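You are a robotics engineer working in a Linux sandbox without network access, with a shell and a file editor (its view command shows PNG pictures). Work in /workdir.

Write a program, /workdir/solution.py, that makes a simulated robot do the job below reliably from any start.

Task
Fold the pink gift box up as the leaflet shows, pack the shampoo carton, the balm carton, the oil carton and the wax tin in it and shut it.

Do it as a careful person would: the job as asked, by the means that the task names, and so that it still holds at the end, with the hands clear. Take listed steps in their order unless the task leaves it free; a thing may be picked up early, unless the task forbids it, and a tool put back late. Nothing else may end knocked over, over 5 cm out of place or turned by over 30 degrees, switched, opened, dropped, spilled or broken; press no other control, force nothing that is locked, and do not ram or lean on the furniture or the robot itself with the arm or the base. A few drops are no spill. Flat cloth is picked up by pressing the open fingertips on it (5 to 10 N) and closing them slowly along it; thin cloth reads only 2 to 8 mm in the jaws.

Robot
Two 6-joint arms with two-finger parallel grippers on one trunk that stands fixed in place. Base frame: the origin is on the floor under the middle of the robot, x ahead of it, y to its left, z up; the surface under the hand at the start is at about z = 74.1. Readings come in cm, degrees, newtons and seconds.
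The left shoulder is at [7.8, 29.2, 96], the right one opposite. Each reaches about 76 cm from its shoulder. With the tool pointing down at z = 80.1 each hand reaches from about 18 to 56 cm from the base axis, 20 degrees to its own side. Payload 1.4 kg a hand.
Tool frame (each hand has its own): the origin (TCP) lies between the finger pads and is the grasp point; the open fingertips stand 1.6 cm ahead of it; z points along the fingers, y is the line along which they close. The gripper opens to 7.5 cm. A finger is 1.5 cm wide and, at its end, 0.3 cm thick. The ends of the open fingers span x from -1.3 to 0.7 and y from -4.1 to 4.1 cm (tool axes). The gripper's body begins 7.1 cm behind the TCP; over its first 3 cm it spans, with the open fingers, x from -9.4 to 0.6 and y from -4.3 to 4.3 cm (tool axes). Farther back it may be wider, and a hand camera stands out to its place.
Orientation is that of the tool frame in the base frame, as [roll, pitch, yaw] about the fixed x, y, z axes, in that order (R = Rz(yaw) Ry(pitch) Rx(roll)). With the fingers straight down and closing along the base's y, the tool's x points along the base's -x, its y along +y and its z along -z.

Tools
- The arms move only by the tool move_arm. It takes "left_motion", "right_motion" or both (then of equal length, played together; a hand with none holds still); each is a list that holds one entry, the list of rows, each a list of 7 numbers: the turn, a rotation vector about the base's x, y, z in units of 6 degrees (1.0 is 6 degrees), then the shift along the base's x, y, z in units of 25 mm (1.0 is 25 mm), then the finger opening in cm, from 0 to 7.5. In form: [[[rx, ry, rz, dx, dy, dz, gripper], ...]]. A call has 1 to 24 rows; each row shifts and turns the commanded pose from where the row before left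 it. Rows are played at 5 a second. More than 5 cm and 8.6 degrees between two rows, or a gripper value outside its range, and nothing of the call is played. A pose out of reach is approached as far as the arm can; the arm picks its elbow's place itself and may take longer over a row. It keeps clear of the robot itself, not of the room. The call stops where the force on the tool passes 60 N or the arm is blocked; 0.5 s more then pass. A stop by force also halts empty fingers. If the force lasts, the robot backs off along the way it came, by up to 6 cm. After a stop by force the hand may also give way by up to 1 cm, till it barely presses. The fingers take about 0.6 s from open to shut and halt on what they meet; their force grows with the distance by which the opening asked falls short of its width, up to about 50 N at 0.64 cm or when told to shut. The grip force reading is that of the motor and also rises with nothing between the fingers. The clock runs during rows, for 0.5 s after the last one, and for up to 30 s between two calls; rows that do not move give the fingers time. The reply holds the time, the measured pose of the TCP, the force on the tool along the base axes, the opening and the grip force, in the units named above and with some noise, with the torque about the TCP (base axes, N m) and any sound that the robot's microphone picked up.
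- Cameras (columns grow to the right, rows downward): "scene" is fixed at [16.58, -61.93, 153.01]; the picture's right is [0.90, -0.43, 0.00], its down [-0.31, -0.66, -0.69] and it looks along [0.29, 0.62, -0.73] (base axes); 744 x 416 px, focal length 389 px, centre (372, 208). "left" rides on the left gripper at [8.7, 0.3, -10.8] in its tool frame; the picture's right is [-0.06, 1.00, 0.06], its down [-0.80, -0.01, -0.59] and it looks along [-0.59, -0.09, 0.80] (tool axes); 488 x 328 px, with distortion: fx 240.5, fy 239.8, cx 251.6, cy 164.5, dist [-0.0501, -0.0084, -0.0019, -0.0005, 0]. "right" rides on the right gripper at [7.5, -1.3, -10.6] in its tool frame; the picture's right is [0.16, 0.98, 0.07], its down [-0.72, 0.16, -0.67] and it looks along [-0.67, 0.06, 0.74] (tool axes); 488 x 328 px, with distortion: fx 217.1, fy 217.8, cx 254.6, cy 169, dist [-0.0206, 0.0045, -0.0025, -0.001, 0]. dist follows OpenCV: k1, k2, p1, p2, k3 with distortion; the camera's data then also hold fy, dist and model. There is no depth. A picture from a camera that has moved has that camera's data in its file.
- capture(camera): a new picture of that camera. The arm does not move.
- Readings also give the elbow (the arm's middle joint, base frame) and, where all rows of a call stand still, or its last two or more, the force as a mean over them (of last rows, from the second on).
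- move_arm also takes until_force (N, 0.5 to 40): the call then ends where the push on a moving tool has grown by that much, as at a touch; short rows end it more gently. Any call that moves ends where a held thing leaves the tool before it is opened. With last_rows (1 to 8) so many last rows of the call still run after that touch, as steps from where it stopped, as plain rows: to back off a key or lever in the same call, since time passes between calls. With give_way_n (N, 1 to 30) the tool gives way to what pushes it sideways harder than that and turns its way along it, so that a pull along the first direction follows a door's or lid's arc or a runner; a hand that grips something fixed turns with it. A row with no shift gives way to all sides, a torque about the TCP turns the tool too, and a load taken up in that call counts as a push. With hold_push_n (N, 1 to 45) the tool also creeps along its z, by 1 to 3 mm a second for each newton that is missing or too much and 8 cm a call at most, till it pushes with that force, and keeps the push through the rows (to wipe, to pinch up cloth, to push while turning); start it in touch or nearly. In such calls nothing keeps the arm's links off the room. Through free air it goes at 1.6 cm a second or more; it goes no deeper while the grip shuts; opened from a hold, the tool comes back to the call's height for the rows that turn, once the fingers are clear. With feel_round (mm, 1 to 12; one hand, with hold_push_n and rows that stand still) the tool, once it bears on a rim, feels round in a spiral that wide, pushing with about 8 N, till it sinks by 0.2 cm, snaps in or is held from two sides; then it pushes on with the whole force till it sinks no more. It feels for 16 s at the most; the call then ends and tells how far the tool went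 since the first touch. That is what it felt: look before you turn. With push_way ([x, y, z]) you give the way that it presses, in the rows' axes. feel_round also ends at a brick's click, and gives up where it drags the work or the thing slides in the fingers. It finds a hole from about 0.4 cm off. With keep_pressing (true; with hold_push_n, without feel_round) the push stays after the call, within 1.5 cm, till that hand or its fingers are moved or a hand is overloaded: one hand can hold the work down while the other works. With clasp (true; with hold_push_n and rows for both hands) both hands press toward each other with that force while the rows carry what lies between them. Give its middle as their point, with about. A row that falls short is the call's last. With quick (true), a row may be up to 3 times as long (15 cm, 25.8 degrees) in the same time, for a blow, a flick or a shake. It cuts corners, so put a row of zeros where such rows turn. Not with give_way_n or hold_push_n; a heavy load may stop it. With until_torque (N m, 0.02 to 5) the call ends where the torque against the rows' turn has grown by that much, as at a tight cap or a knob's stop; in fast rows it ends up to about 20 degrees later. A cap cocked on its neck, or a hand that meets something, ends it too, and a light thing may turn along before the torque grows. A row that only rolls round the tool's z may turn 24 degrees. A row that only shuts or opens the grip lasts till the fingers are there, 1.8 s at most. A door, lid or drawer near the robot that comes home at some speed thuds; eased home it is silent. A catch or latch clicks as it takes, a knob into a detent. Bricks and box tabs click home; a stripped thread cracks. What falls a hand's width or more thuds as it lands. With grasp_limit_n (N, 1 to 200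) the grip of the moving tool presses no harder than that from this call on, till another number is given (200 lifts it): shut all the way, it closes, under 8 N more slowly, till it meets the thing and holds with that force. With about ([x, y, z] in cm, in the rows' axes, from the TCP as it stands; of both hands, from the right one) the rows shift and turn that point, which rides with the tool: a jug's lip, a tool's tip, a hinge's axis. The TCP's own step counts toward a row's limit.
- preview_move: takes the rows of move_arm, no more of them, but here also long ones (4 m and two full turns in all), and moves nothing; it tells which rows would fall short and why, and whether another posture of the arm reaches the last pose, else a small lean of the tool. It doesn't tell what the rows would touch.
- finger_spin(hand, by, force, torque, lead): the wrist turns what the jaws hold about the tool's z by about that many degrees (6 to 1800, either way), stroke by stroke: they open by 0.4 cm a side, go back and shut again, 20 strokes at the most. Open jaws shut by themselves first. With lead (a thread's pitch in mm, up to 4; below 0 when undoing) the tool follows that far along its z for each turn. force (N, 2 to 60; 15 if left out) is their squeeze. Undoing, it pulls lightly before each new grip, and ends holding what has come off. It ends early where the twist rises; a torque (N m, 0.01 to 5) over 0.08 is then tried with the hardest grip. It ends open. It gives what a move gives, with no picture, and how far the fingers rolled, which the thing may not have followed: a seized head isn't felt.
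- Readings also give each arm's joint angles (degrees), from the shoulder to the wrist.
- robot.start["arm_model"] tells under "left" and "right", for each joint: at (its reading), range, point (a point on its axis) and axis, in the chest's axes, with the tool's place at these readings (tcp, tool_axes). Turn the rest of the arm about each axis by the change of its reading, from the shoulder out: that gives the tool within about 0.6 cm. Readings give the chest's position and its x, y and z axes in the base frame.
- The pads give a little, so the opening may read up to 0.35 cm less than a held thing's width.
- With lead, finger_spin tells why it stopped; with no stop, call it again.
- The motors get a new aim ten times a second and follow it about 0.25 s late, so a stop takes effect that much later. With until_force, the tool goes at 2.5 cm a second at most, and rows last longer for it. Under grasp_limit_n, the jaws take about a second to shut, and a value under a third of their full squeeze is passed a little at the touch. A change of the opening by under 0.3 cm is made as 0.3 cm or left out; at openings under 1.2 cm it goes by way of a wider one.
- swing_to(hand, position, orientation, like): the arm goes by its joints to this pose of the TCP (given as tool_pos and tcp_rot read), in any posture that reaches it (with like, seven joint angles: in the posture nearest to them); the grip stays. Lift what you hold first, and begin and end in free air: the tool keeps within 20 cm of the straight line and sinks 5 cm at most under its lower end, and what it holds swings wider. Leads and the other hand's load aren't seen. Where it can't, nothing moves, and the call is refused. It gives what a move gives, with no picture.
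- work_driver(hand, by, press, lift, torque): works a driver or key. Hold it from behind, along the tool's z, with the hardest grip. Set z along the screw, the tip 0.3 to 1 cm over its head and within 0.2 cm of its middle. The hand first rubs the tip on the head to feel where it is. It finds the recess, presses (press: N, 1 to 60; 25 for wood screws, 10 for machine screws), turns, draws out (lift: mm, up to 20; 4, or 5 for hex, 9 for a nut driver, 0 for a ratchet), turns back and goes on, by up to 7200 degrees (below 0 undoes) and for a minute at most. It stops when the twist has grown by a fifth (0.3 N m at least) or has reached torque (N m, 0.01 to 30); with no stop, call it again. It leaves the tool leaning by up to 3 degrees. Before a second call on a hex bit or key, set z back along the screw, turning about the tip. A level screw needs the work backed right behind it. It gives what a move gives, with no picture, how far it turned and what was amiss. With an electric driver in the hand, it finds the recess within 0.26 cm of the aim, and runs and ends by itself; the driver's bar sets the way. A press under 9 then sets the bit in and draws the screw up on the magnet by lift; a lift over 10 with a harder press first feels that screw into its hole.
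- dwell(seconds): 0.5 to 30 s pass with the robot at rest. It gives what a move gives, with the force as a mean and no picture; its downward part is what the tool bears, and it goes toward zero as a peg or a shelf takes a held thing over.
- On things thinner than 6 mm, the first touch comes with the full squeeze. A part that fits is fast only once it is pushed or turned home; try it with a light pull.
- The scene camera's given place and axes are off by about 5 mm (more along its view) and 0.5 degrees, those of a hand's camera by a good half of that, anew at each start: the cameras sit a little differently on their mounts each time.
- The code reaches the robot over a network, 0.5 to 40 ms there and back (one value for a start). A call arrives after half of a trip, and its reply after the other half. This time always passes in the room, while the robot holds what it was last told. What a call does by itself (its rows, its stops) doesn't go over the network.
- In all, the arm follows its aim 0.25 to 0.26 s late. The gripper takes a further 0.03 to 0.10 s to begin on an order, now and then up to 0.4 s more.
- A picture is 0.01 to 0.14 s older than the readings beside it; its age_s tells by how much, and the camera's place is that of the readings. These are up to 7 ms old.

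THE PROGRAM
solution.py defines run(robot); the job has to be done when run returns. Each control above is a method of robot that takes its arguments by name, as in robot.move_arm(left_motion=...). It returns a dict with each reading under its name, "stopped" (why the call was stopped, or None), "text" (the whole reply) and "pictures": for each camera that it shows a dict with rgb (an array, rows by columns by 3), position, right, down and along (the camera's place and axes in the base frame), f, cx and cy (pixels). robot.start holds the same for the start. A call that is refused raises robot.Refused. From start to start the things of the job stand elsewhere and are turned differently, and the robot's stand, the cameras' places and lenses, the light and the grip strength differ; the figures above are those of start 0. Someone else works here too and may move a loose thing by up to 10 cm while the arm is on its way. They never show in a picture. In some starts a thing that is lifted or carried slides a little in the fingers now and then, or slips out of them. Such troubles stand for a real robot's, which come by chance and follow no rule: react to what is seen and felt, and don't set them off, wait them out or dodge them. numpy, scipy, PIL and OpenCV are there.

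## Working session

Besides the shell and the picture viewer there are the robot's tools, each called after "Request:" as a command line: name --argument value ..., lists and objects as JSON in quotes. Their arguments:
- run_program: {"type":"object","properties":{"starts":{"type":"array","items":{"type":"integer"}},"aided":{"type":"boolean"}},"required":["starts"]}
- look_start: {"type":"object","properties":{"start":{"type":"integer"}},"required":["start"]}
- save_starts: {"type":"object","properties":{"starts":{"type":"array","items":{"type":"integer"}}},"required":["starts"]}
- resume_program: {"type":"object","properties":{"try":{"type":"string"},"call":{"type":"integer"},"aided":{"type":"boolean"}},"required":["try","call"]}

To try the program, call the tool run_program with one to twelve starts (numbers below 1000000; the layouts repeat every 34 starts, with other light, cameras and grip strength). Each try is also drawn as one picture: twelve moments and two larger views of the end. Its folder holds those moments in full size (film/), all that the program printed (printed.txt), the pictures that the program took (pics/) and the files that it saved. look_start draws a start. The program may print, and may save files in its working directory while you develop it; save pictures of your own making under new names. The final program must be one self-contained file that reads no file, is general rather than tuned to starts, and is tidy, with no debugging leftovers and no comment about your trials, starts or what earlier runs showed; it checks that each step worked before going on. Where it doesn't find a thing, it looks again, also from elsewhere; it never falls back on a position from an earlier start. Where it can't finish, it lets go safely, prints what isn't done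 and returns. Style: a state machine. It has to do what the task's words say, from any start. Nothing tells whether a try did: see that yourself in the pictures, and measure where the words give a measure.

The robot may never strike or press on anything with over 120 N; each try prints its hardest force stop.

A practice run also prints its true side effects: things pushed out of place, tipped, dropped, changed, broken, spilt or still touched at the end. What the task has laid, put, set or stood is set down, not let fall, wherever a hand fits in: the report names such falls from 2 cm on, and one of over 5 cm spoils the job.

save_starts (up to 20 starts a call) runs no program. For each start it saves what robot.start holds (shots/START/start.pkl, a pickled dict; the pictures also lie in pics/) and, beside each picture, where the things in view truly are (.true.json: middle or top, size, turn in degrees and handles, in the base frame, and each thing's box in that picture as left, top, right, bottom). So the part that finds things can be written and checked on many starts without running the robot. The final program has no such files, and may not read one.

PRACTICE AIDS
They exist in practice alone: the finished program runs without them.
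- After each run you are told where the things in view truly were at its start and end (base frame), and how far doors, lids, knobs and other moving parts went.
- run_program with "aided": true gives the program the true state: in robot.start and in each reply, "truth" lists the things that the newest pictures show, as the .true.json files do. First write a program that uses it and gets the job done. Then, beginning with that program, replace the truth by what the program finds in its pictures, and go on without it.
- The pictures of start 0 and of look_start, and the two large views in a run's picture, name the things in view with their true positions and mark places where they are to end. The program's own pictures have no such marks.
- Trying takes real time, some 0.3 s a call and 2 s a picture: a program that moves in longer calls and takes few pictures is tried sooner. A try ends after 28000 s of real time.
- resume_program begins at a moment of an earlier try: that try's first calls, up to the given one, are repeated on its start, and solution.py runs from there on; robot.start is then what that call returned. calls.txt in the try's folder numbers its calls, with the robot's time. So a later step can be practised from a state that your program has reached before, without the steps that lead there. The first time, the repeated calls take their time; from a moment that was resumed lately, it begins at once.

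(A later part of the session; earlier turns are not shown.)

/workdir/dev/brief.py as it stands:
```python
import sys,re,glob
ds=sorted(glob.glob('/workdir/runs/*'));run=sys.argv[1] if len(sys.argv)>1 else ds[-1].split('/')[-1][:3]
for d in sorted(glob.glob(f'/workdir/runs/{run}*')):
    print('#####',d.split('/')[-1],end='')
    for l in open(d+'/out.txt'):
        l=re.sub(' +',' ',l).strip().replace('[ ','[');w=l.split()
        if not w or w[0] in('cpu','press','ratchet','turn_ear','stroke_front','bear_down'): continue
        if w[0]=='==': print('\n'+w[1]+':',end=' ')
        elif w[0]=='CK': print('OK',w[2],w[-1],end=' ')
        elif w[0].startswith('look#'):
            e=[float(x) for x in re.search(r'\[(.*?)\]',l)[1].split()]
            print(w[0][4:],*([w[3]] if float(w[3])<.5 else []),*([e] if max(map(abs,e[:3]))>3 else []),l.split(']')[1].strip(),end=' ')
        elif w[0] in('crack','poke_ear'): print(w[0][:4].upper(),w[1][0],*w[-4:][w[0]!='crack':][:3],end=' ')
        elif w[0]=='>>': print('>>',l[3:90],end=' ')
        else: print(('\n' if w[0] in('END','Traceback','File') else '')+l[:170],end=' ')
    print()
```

```bash
cd /workdir; ls; wc -l src/*; python3 dev/brief.py 072 | head -150
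```

```text
__pycache__
b.sh
dev
f.sh
mk.py
o.sh
pics
runs
shots
solution.py
src
start0
v
   189 src/a_geom.py
   120 src/b_blank.py
   131 src/c_view.py
   270 src/d_world.py
    80 src/e_goods.py
   328 src/e_rig.py
   514 src/f_fold.py
   213 src/g_pack.py
   290 src/h_job.py
    53 src/i_run.py
  2188 total
##### 072_start0
survey: OK c24 box=38.3,9.2,-1,t0 
fold_side: CRAC l 0 -90 4 #4 s+:-3/0 CRAC l 0 -90 4 #6 s+:2/6 CRAC l 0 -90 4 #8 s+:8/14 #9 s+:15/23 #10 s+:35/31 #11 s+:59/59 #12 s+:75/74 #13 s+:78/78 #14 s+:79/79 #15 s+:80/80 #16 s+:81/80 #17 s+:82/81 #18 s+:82/81 #19 s+:82/81 SETBACK the side does not stay up crease ['fold_side', 'crease'] 
recover: #20 s+:82/81 
fold_side: drag [36.5 8. 16.5] CRAC l 6 90 -3 #25 s-:-1/0 CRAC l 6 90 -3 #27 s-:0/0 CRAC l 6 90 -3 #29 s-:-1/0 CRAC l 6 90 -3 #31 s-:2/3 CRAC l 6 90 -3 #33 s-:11/12 #34 s-:19/19 #35 s-:33/29 #36 s-:58/56 #37 s-:75/74 #38 s-:79/78 #39 s-:80/80 #40 s-:81/81 #41 s-:82/81 #42 s-:82/81 SETBACK the side does not stay up crease ['fold_side', 'crease'] 
recover: #43 s-:81/81 
fold_side: #45 s-:82/82 #46 s-:82/82 #47 s-:82/82 #48 s-:82/82 #49 s-:82/82 #50 s-:83/82 #51 s-:82/82 #52 s-:83/82 #53 s-:82/82 #54 s-:83/82 #55 s-:82/82 #56 s-:83/82 #57 s-:83/82 #58 s-:83/82 SETBACK the side does not stay up crease ['fold_side', 'crease'] 
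recover: #59 s-:82/82 
fold_side: drag [36.5 8. 16.5] #63 s+:82/81 #64 s+:82/81 #65 s+:82/81 #66 s+:83/82 #67 s+:82/82 #68 s+:83/82 #69 s+:82/82 #70 s+:83/82 #71 s+:82/82 #72 s+:82/82 #73 s+:82/82 #74 s+:83/82 #75 s+:82/82 #76 s+:83/82 SETBACK the side does not stay up crease ['fold_side', 'crease'] 
recover: #77 s+:82/82 
END call 783 t=1064 fe-=-1 be-=-1 s-=81 be+=-1 s+=82 fe+=-1 box=29.9,5.9,18,t0 
##### 072_start11
survey: OK c24 box=43.3,3.4,14,t0 
fold_side: CRAC l 0 90 12 #4 s-:8/11 #5 s-:26/23 #6 s-:35/33 #7 s-:60/60 #8 s-:80/80 #9 s-:85/86 #10 fe-:-12/-11 be-:-9/-11 OK c112 box=43.1,3.3,14,t0 
fold_side: CRAC l 3 -90 19 #13 s+:9/11 #14 s+:24/24 #15 s+:34/33 #16 s+:43/41 #17 s+:63/62 #18 s+:80/79 #19 s+:84/83 #20 s+:87/86 #21 be+:-9/-10 fe+:-10/-10 OK c228 box=43.2,3.3,14,t0 
fold_ears: drag [38.9 0. 6. ] POKE r 90 -12 36 #26 fe+:43/42 #28 fe+:96/93 POKE l -90 0 36 #31 be+:43/44 #33 be+:90/94 POKE r 90 0 36 #36 fe-:46/45 #38 fe-:114/92 #39 fe-:114/92 POKE l -90 0 36 #40 fe-:114/92 #41 fe-:114/92 be-:49/48 #42 fe-:114/92 #43 fe-:114/92 be-:91/93 OK c374 box=39.5,0.8,6,t0 
fold_front: CRAC r 90 12 5.1 #45 front:2/0 inner:5/5 rim:0/1 scoop_front right front 2 90 4 #47 front:34/33 inner:7/10 rim:12/12 curl_front right front 2 90 4 #48 front:58/47 inner:66/10 rim:59/13 roll_front right front 2 90 4 SETBACK the front wall did not roll over stroke_front ['fold_front', 'f', 'stroke_front'] 
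recover: #49 front:94/49 inner:93/10 rim:67/12 
fold_front: press_tabs 0 #50 front:98/49 inner:92/10 rim:66/12 #51 front:41/38 inner:2/9 rim:9/11 SETBACK the tabs have not clicked home fold_front ['fold_front'] 
recover: #52 front:38/38 inner:4/9 rim:15/11 
fold_front: #54 front:40/38 inner:96/9 rim:88/11 roll_front right front 2 90 4 SETBACK the front wall did not roll over stroke_front ['fold_front', 'f', 'stroke_front'] 
recover: #55 front:94/50 inner:63/9 rim:69/11 
fold_front: press_tabs 0 #56 front:98/50 inner:62/9 rim:68/11 #57 front:38/36 inner:3/9 rim:8/10 SETBACK the tabs have not clicked home fold_front ['fold_front'] 
recover: #58 front:93/36 inner:48/9 rim:75/10 
fold_front: press_tabs 0 #59 front:97/36 inner:47/9 rim:73/10 #60 front:40/36 inner:5/9 rim:2/10 SETBACK the tabs have not clicked home fold_front ['fold_front'] 
recover: #61 front:93/36 inner:87/9 rim:68/10 
fold_front: press_tabs 0 #62 front:98/36 inner:86/9 rim:66/10 #63 front:39/36 inner:1/9 rim:8/10 SETBACK the tabs have not clicked home fold_front ['fold_front'] 
recover: #64 front:92/36 inner:80/9 rim:68/10 
END call 565 t=762 fe-=92 s-=84 be-=92 front=36 be+=93 inner=9 s+=80 rim=10 fe+=89 box=39.2,2.6,7,t0 
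##### 072_start2
survey: OK c24 box=42.8,0.7,31,t0 
fold_side: CRAC l 0 90 12 #4 s-:-1/9 CRAC l 0 90 12 #5 s-:-1/9 #6 s-:12/16 #7 s-:23/28 #8 s-:47/37 #9 s-:78/76 #10 s-:86/83 #11 fe-:-7/-6 be-:-5/-6 OK c108 box=43.0,1.0,31,t0 
fold_side: CRAC l 0 -90 19 #14 s+:8/10 #15 s+:20/22 #16 s+:34/34 #17 s+:61/61 #18 s+:79/80 #19 s+:84/85 #20 s+:86/87 #21 be+:-32/-11 fe+:-11/-11 OK c206 box=42.8,1.1,31,t0 
fold_ears: drag [34.9 0. 2.5] #22 be+:-32/-11 #23 be+:-31/-11 POKE r 90 0 36 #26 fe+:45/44 #28 fe+:98/92 POKE l -90 0 36 #31 be+:46/46 #33 be+:84/90 #34 be+:84/90 #35 be+:84/90 #36 be+:90/96 drag [34.9 0. 16.5] #37 be+:90/96 #38 be+:90/96 POKE r 90 0 36 #41 fe-:45/44 #43 fe-:95/92 drag [40.9 0. 16.5] POKE l -90 0 36 #48 be-:102/50 #49 be-:102/50 #50 be-:44/42 #53 be-:89/91 OK c414 box=39.5,-0.1,17,t0 
fold_front: CRAC r 90 12 5.1 #55 front:1/0 rim:0/0 inner:4/7 drag [38.3 -8. -25.5] scoop_front right front 2 90 4 #59 front:1/0 rim:6/0 inner:7/17 SETBACK the front wall did not come up fold_front ['fold_front'] 
recover: #60 front:5/0 rim:0/0 inner:6/17 
fold_front: CRAC r 90 -3 5.1 #61 inner:9/17 #62 front:2/0 rim:-8/1 inner:30/23 #63 rim:-8/1 inner:29/23 scoop_front right front 2 90 4 #64 front:37/36 rim:3/3 inner:25/24 curl_front right front 2 90 4 #65 front:29/30 rim:36/3 inner:36/67 roll_front right front 2 90 4 #66 fe-:94/88 front:54/52 rim:26/27 inner:73/73 SETBACK the tabs have not clicked home fold_front ['fold_front'] 
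recover: #67 fe-:94/88 front:83/52 rim:49/27 inner:41/73 
fold_front: press_tabs 0 #68 front:91/52 rim:50/27 inner:39/73 #69 front:69/50 rim:35/27 inner:15/73 SETBACK the tabs have not clicked home fold_front ['fold_front'] 
recover: #70 front:86/50 rim:46/27 inner:39/73 
fold_front: press_tabs 0 #71 front:89/50 rim:50/27 inner:42/73 #72 front:48/47 rim:37/27 inner:62/73 SETBACK the tabs have not clicked home fold_front ['fold_front'] 
recover: #73 front:50/47 rim:50/27 inner:51/73 
fold_front: #74 rim:47/27 inner:50/73 #75 front:50/47 rim:53/27 inner:46/73 roll_front right front 2 90 4 #76 front:54/52 rim:34/32 inner:71/73 SETBACK the tabs have not clicked home fold_front ['fold_front'] 
recover: #77 front:85/52 rim:60/32 inner:26/73 
fold_front: press_tabs 0 #78 0.39 fe-:96/88 front:84/52 rim:65/32 inner:30/73 #79 front:49/48 rim:41/33 inner:64/73 SETBACK the tabs have not clicked home fold_front ['fold_front'] 
recover: #80 front:50/48 rim:51/33 inner:52/73 
END call 679 t=923 s-=83 fe-=92 be-=90 front=48 rim=33 inner=73 be+=96 s+=88 fe+=92 box=36.7,-7.3,-23,t0 
##### 072_start3
survey: OK c24 box=49.9,-13.9,-13,t0 
fold_side: CRAC r 0 -90 19 #4 s-:0/1 CRAC r 0 -90 19 #6 s-:7/10 #7 s-:23/24 #8 s-:35/34 #9 s-:41/39 #10 s-:61/60 #11 s-:81/81 #12 s-:87/85 #13 fe-:3/-4 be-:-2/-5 OK c136 box=56.1,-13.0,-13,t0 
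fold_side: drag [48.1 -16. -20.5] CRAC r 0 90 26 #18 s+:-1/0 CRAC r 0 90 26 #20 s+:-1/0 CRAC r 0 90 26 #22 s+:3/9 CRAC r 0 90 26 #23 s+:3/9 #24 s+:7/15 CRAC r 0 90 26 #25 s+:7/15 #26 s+:9/21 #27 s+:33/32 #28 s+:40/40 #29 s+:63/64 #30 s+:79/80 #31 s+:83/84 #32 s+:85/86 #33 fe+:-7/-6 be+:-8/-6 OK c308 box=43.8,-12.4,-30,t0 
fold_ears: POKE r 90 0 36 #36 fe+:45/44 #38 fe+:94/93 drag [45. -16. 21.5] POKE l -90 0 36 #43 be+:43/43 #45 be+:87/94 POKE r -90 0 36 #48 fe-:16/15 #50 fe-:93/93 POKE l -90 0 36 #53 be-:50/48 #55 be-:95/92 OK c455 box=46.5,-14.8,20,t0 
fold_front: CRAC r 90 12 5.1 #57 rim:0/0 front:0/0 inner:10/4 drag [45. -16. 7.5] scoop_front right front 2 90 4 #61 rim:-4/1 front:39/38 inner:12/8 curl_front right front 2 90 4 #62 rim:47/62 front:32/30 inner:27/9 roll_front right front 2 90 4 SETBACK the front wall did not roll over stroke_front ['fold_front', 'f', 'stroke_front'] 
recover: #63 fe-:95/88 rim:61/60 front:50/50 inner:69/53 fe+:94/88 
fold_front: #64 fe-:95/88 inner:71/53 fe+:94/88 #65 fe-:95/88 rim:60/60 front:50/50 inner:52/53 fe+:94/88 roll_front right front 2 90 4 >> heard: click, click #66 fe-:95/90 rim:61/81 front:88/90 inner:99/98 OK c580 box=45.4,-14.2,10,t0 
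raise_back: CRAC l 0 -90 4 #68 flap:15/16 raise_lid left back 0 -90 4 flap 32 #70 back:81/81 flap:14/22 lid:38/38 #71 back:34/35 lid:26/26 OK c625 box=45.8,-15.4,10,t0 
fold_tucks: #73 back:3/35 flap:28/30 #74 back:3/35 flap:58/59 #75 back:2/2 lid:5/5 CRAC l 2 -90 12 #78 w+:12/15 #79 w+:36/35 #80 w+:97/96 #81 back:3/2 lid:5/5 drag [48.1 -16. 7.5] CRAC l 0 90 19 #86 w-:23/20 #87 w-:47/44 #88 w-:90/95 #89 back:0/2 lid:11/5 OK c797 box=48.4,-15.6,8,t0 
pack: pick balm carton Grasp(hand='right', turn=0, lean=0) stow Grasp(hand='right', turn=180, lean=0) pick shampoo carton Grasp(hand='right', turn=0, lean=20) stow Grasp(hand='right', turn=0, lean=20) drag [43.9 -8. 21.5] pick oil carton Grasp(hand='left', turn=180, lean=30) stow Grasp(hand='left', turn=180, lean=30) pick wax tin Grasp(hand='left', turn=210, lean=30) stow Grasp(hand='left', turn=300, lean=30) OK c938 box=44.0,-8.2,22,t0 
shut: drag [46.5 -8. 21.5] raise_lid left back -2 -90 4 lid 28.2 #112 back:86/87 lid:31/30 #113 back:91/91 lid:59/60 #114 back:91/91 lid:64/64 tuck_flap left back -1.7 -90 4 right front -2 90 35 71.1 #116 flap:104/100 #117 flap:107/104 #118 flap:90/85 lid:94/95 #119 back:87/88 flap:90/84 lid:88/95 OK c1027 box=47.1,-7.8,17,t0 
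clear_up: #120 back:87/88 flap:90/84 lid:93/95 OK c1032 box=47.1,-7.8,17,t0 
END call 1032 t=1378 fe-=90 s-=90 rim=82 front=90 inner=97 be-=92 fe+=90 back=88 s+=90 w-=95 flap=84 lid=95 be+=90 w+=95 box=47.1,-7.8,17,t0 
##### 072_start7
survey: OK c24 box=42.9,-13.0,-7,t0 
fold_side: CRAC r 0 -90 4 #4 s-:9/11 #5 s-:26/25 #6 s-:34/33 #7 s-:40/38 #8 s-:60/60 #9 s-:75/74 #10 s-:84/84 #11 s-:87/87 #12 fe-:-10/-12 be-:-12/-12 OK c135 box=42.8,-12.9,-7,t0 
fold_side: CRAC r 0 90 12 #15 s+:11/12 #16 s+:17/22 #17 s+:34/30 #18 s+:39/37 #19 s+:62/62 #20 s+:77/77 #21 s+:82/82 #22 s+:83/83 #23 s+:84/84 #24 s+:84/84 #25 s+:84/84 #26 s+:85/85 #27 s+:85/85 #28 s+:85/85 SETBACK the side does not stay up crease ['fold_side', 'crease'] 
recover: #29 s+:86/85 
fold_side: OK c318 box=37.5,-11.6,-10,t0 
fold_ears: POKE r 90 0 36 #32 fe+:42/42 #34 fe+:94/94 drag [33.3 -16. -7.5] POKE l -90 12 36 #39 be+:43/44 #41 be+:91/93 drag [36.3 -16. 6.5] POKE r 90 0 26 #46 fe-:47/46 #48 fe-:97/92 drag [39.4 -16. 6.5] POKE l -90 0 36 #53 be-:48/47 #55 be-:93/93 OK c480 box=40.0,-15.1,8,t0 
fold_front: CRAC r 90 12 5.1 #57 inner:20/6 rim:-10/0 front:0/0 #58 inner:16/6 rim:-9/0 scoop_front right front 2 90 4 #59 inner:7/12 rim:7/8 front:39/36 curl_front right front 2 90 4 #60 inner:29/14 rim:42/58 front:28/26 roll_front right front 2 90 4 SETBACK the front wall did not roll over stroke_front ['fold_front', 'f', 'stroke_front'] 
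recover: #61 inner:93/42 rim:73/58 front:49/50 fe+:94/89 
fold_front: #62 inner:92/42 rim:71/58 #63 inner:33/42 rim:66/58 front:50/50 roll_front right front 2 90 4 #64 inner:102/100 rim:57/79 front:89/90 press_tabs 0 #65 rim:58/79 >> heard: click, click #66 inner:19/95 rim:71/84 front:87/89 OK c611 box=39.9,-14.3,9,t0 
raise_back: CRAC l 0 -90 4 #68 flap:15/16 raise_lid left back 0 -90 4 flap 32 #70 back:83/84 lid:34/34 flap:11/22 #71 back:35/36 lid:26/26 OK c656 box=40.1,-14.9,9,t0 
fold_tucks: #73 flap:30/30 #74 flap:55/57 #75 back:3/2 lid:4/5 CRAC l 2 -90 4 #78 w+:16/17 #79 w+:39/39 #80 w+:94/94 #81 back:3/2 lid:5/5 drag [39.4 -16. -7.5] CRAC l -2 90 19 #86 w-:16/17 #87 w-:32/35 #88 w-:91/89 #89 back:3/2 lid:6/5 OK c827 box=39.9,-15.7,-5,t0 
pack: pick balm carton Grasp(hand='right', turn=0, lean=0) stow Grasp(hand='right', turn=0, lean=0) pick shampoo carton Grasp(hand='left', turn=180, lean=30) stow Grasp(hand='left', turn=0, lean=30) pick oil carton Grasp(hand='right', turn=180, lean=0) stow Grasp(hand='right', turn=180, lean=0) pick wax tin Grasp(hand='left', turn=180, lean=30) stow Grasp(hand='left', turn=330, lean=30) OK c948 box=40.0,-15.5,-5,t0 
shut: raise_lid left back 2 -90 35 lid 28.2 #107 back:89/90 lid:30/28 #108 back:91/91 lid:62/62 #109 back:91/91 lid:66/66 tuck_flap left back 1.7 -90 35 right front 2 90 -12 69.0 #111 flap:118/95 #112 flap:118/99 #113 lid:92/95 flap:90/85 #114 back:83/88 lid:93/95 flap:90/85 OK c1024 box=40.4,-16.2,3,t0 
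clear_up: #115 back:86/88 lid:93/95 flap:90/85 OK c1029 box=40.4,-16.2,3,t0 
END call 1029 t=1397 inner=95 rim=84 fe-=90 front=89 be-=90 w-=89 fe+=90 s-=90 back=88 lid=95 flap=85 w+=93 s+=90 be+=93 box=40.4,-16.2,3,t0 
##### 072_start9
survey: OK c24 box=49.7,-18.2,14,t0 
fold_side: CRAC r -6 -90 26 #8 s-:6/12 CRAC r -6 -90 26 #10 s-:18/19 #11 s-:31/31 #12 s-:38/38 #13 s-:46/45 #14 s-:79/76 #15 s-:88/87 #16 be-:-17/-17 fe-:-18/-17 OK c149 box=48.7,-17.1,6,t0 
fold_side: drag [44.7 -16. -6. ] CRAC r -3 -90 -3 >> stopped in row 21 (right hand): the arm was blocked (hand on something outside); the co SETBACK the right arm was stopped play ['fold_side', 'crease', 'f'] 
recover: #21 s+:14/12 
fold_side: #23 s+:0/8 CRAC r -3 -90 4 #24 s+:0/8 #25 s+:7/15 #26 s+:14/27 #27 s+:17/33 #28 s+:51/40 #29 s+:44/41 #30 s+:68/64 #31 s+:81/78 #32 s+:90/87 #33 be+:-17/-15 fe+:-17/-15 OK c325 box=44.5,-16.1,-8,t0 
fold_ears: POKE r 90 -12 36 #36 fe+:3/2 #37 fe+:3/2 POKE r 90 -12 36 #40 fe+:100/10 #41 fe+:100/2 #42 fe+:3/2 POKE r 90 -12 36 #45 fe+:2/2 #46 fe+:2/2 POKE r 90 -12 36 #49 0.46 lid:0/6 fe+:81/4 #50 s+:86/76 fe+:81/-2 #51 fe+:3/2 SETBACK an ear does not stay in fold_ears ['fold_ears'] 
recover: #52 fe+:2/2 
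fold_ears: POKE r 90 -12 36 #55 0.44 fe+:78/18 #56 fe+:78/2 #57 fe+:3/2 POKE r 90 -12 36 #60 fe+:2/1 #61 fe+:2/1 POKE r 90 -12 36 #64 fe+:1/2 #65 fe+:3/2 POKE r 90 -12 36 #68 fe+:2/2 #69 fe+:2/2 SETBACK an ear does not stay in fold_ears ['fold_ears'] 
recover: #70 fe+:2/2 
fold_ears: POKE r 90 -12 36 #73 fe+:33/31 #75 fe+:33/31 POKE r 90 -12 36 #78 fe-:-34/-16 fe+:35/33 #79 fe-:-34/-16 #80 fe-:-34/-16 fe+:67/64 drag [41.7 -16. -6. ] drag [41.7 -16. -6. ] drag [41.7 -16. -6. ] #89 fe+:94/93 drag [44.7 -16. 22. ] POKE l -90 0 36 #94 be+:45/46 #96 be+:87/91 POKE r -90 0 36 #99 fe-:13/12 #100 fe-:13/12 POKE r -90 0 36 #103 fe-:17/15 #105 s-:87/77 fe-:40/52 #106 s-:86/77 fe-:41/52 #107 s-:86/77 fe-:46/52 #108 fe-:9/92 #109 fe-:6/92 POKE r -90 0 36 #110 fe-:6/92 #111 fe-:1/92 #112 fe-:1/92 SETBACK an ear does not stay in fold_ears ['fold_ears'] 
recover: #113 fe-:129/92 
fold_ears: #114 fe-:129/92 POKE l -90 0 36 #115 fe-:129/92 #116 be-:99/51 fe-:129/92 #117 be-:99/51 fe-:128/92 #118 be-:40/38 fe-:127/92 #119 fe-:127/92 #120 fe-:127/92 #121 be-:90/91 fe-:126/92 OK c917 box=47.3,-17.3,20,t0 
fold_front: CRAC r 90 12 5.1 #122 fe-:126/92 #123 fe-:126/92 front:0/0 rim:2/0 inner:10/9 drag [44.7 -16. 8. ] #124 fe-:126/92 #125 fe-:126/92 #126 fe-:125/92 scoop_front right front 2 90 4 #127 fe-:125/92 front:34/34 rim:3/1 inner:25/25 curl_front right front 2 90 4 #128 fe-:125/92 front:24/27 rim:43/4 inner:36/72 roll_front right front 2 90 4 #129 fe-:125/89 front:52/52 rim:50/32 inner:60/77 fe+:96/89 SETBACK the tabs have not clicked home fold_front ['fold_front'] 
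recover: #130 fe-:125/89 front:52/52 rim:83/32 inner:15/77 fe+:96/89 
fold_front: #131 fe-:125/89 rim:85/32 inner:17/77 fe+:96/89 #132 fe-:125/89 front:54/52 rim:44/32 inner:62/77 fe+:96/89 roll_front right front 2 90 4 >> stopped in row 2 (right hand): the force on the tool passed its limit at 227 N (the rea SETBACK the right arm was stopped play ['fold_front', 'f', 'roll_front'] 
recover: >> left hand out of reach, approached as far as the arm can: row 4 (row 4: the arm would m SETBACK the left arm was stopped play ['recover', 'relax', 'go'] 
recover: >> left hand out of reach, approached as far as the arm can: row 1 (row 1: the arm would m SETBACK the left arm was stopped play ['recover', 'relax', 'go'] 
END call 1047 t=1307 s-=89 be-=90 fe-=89 front=87 rim=42 inner=107 be+=90 s+=89 fe+=89 box=45.6,-16.1,8,t0 
```

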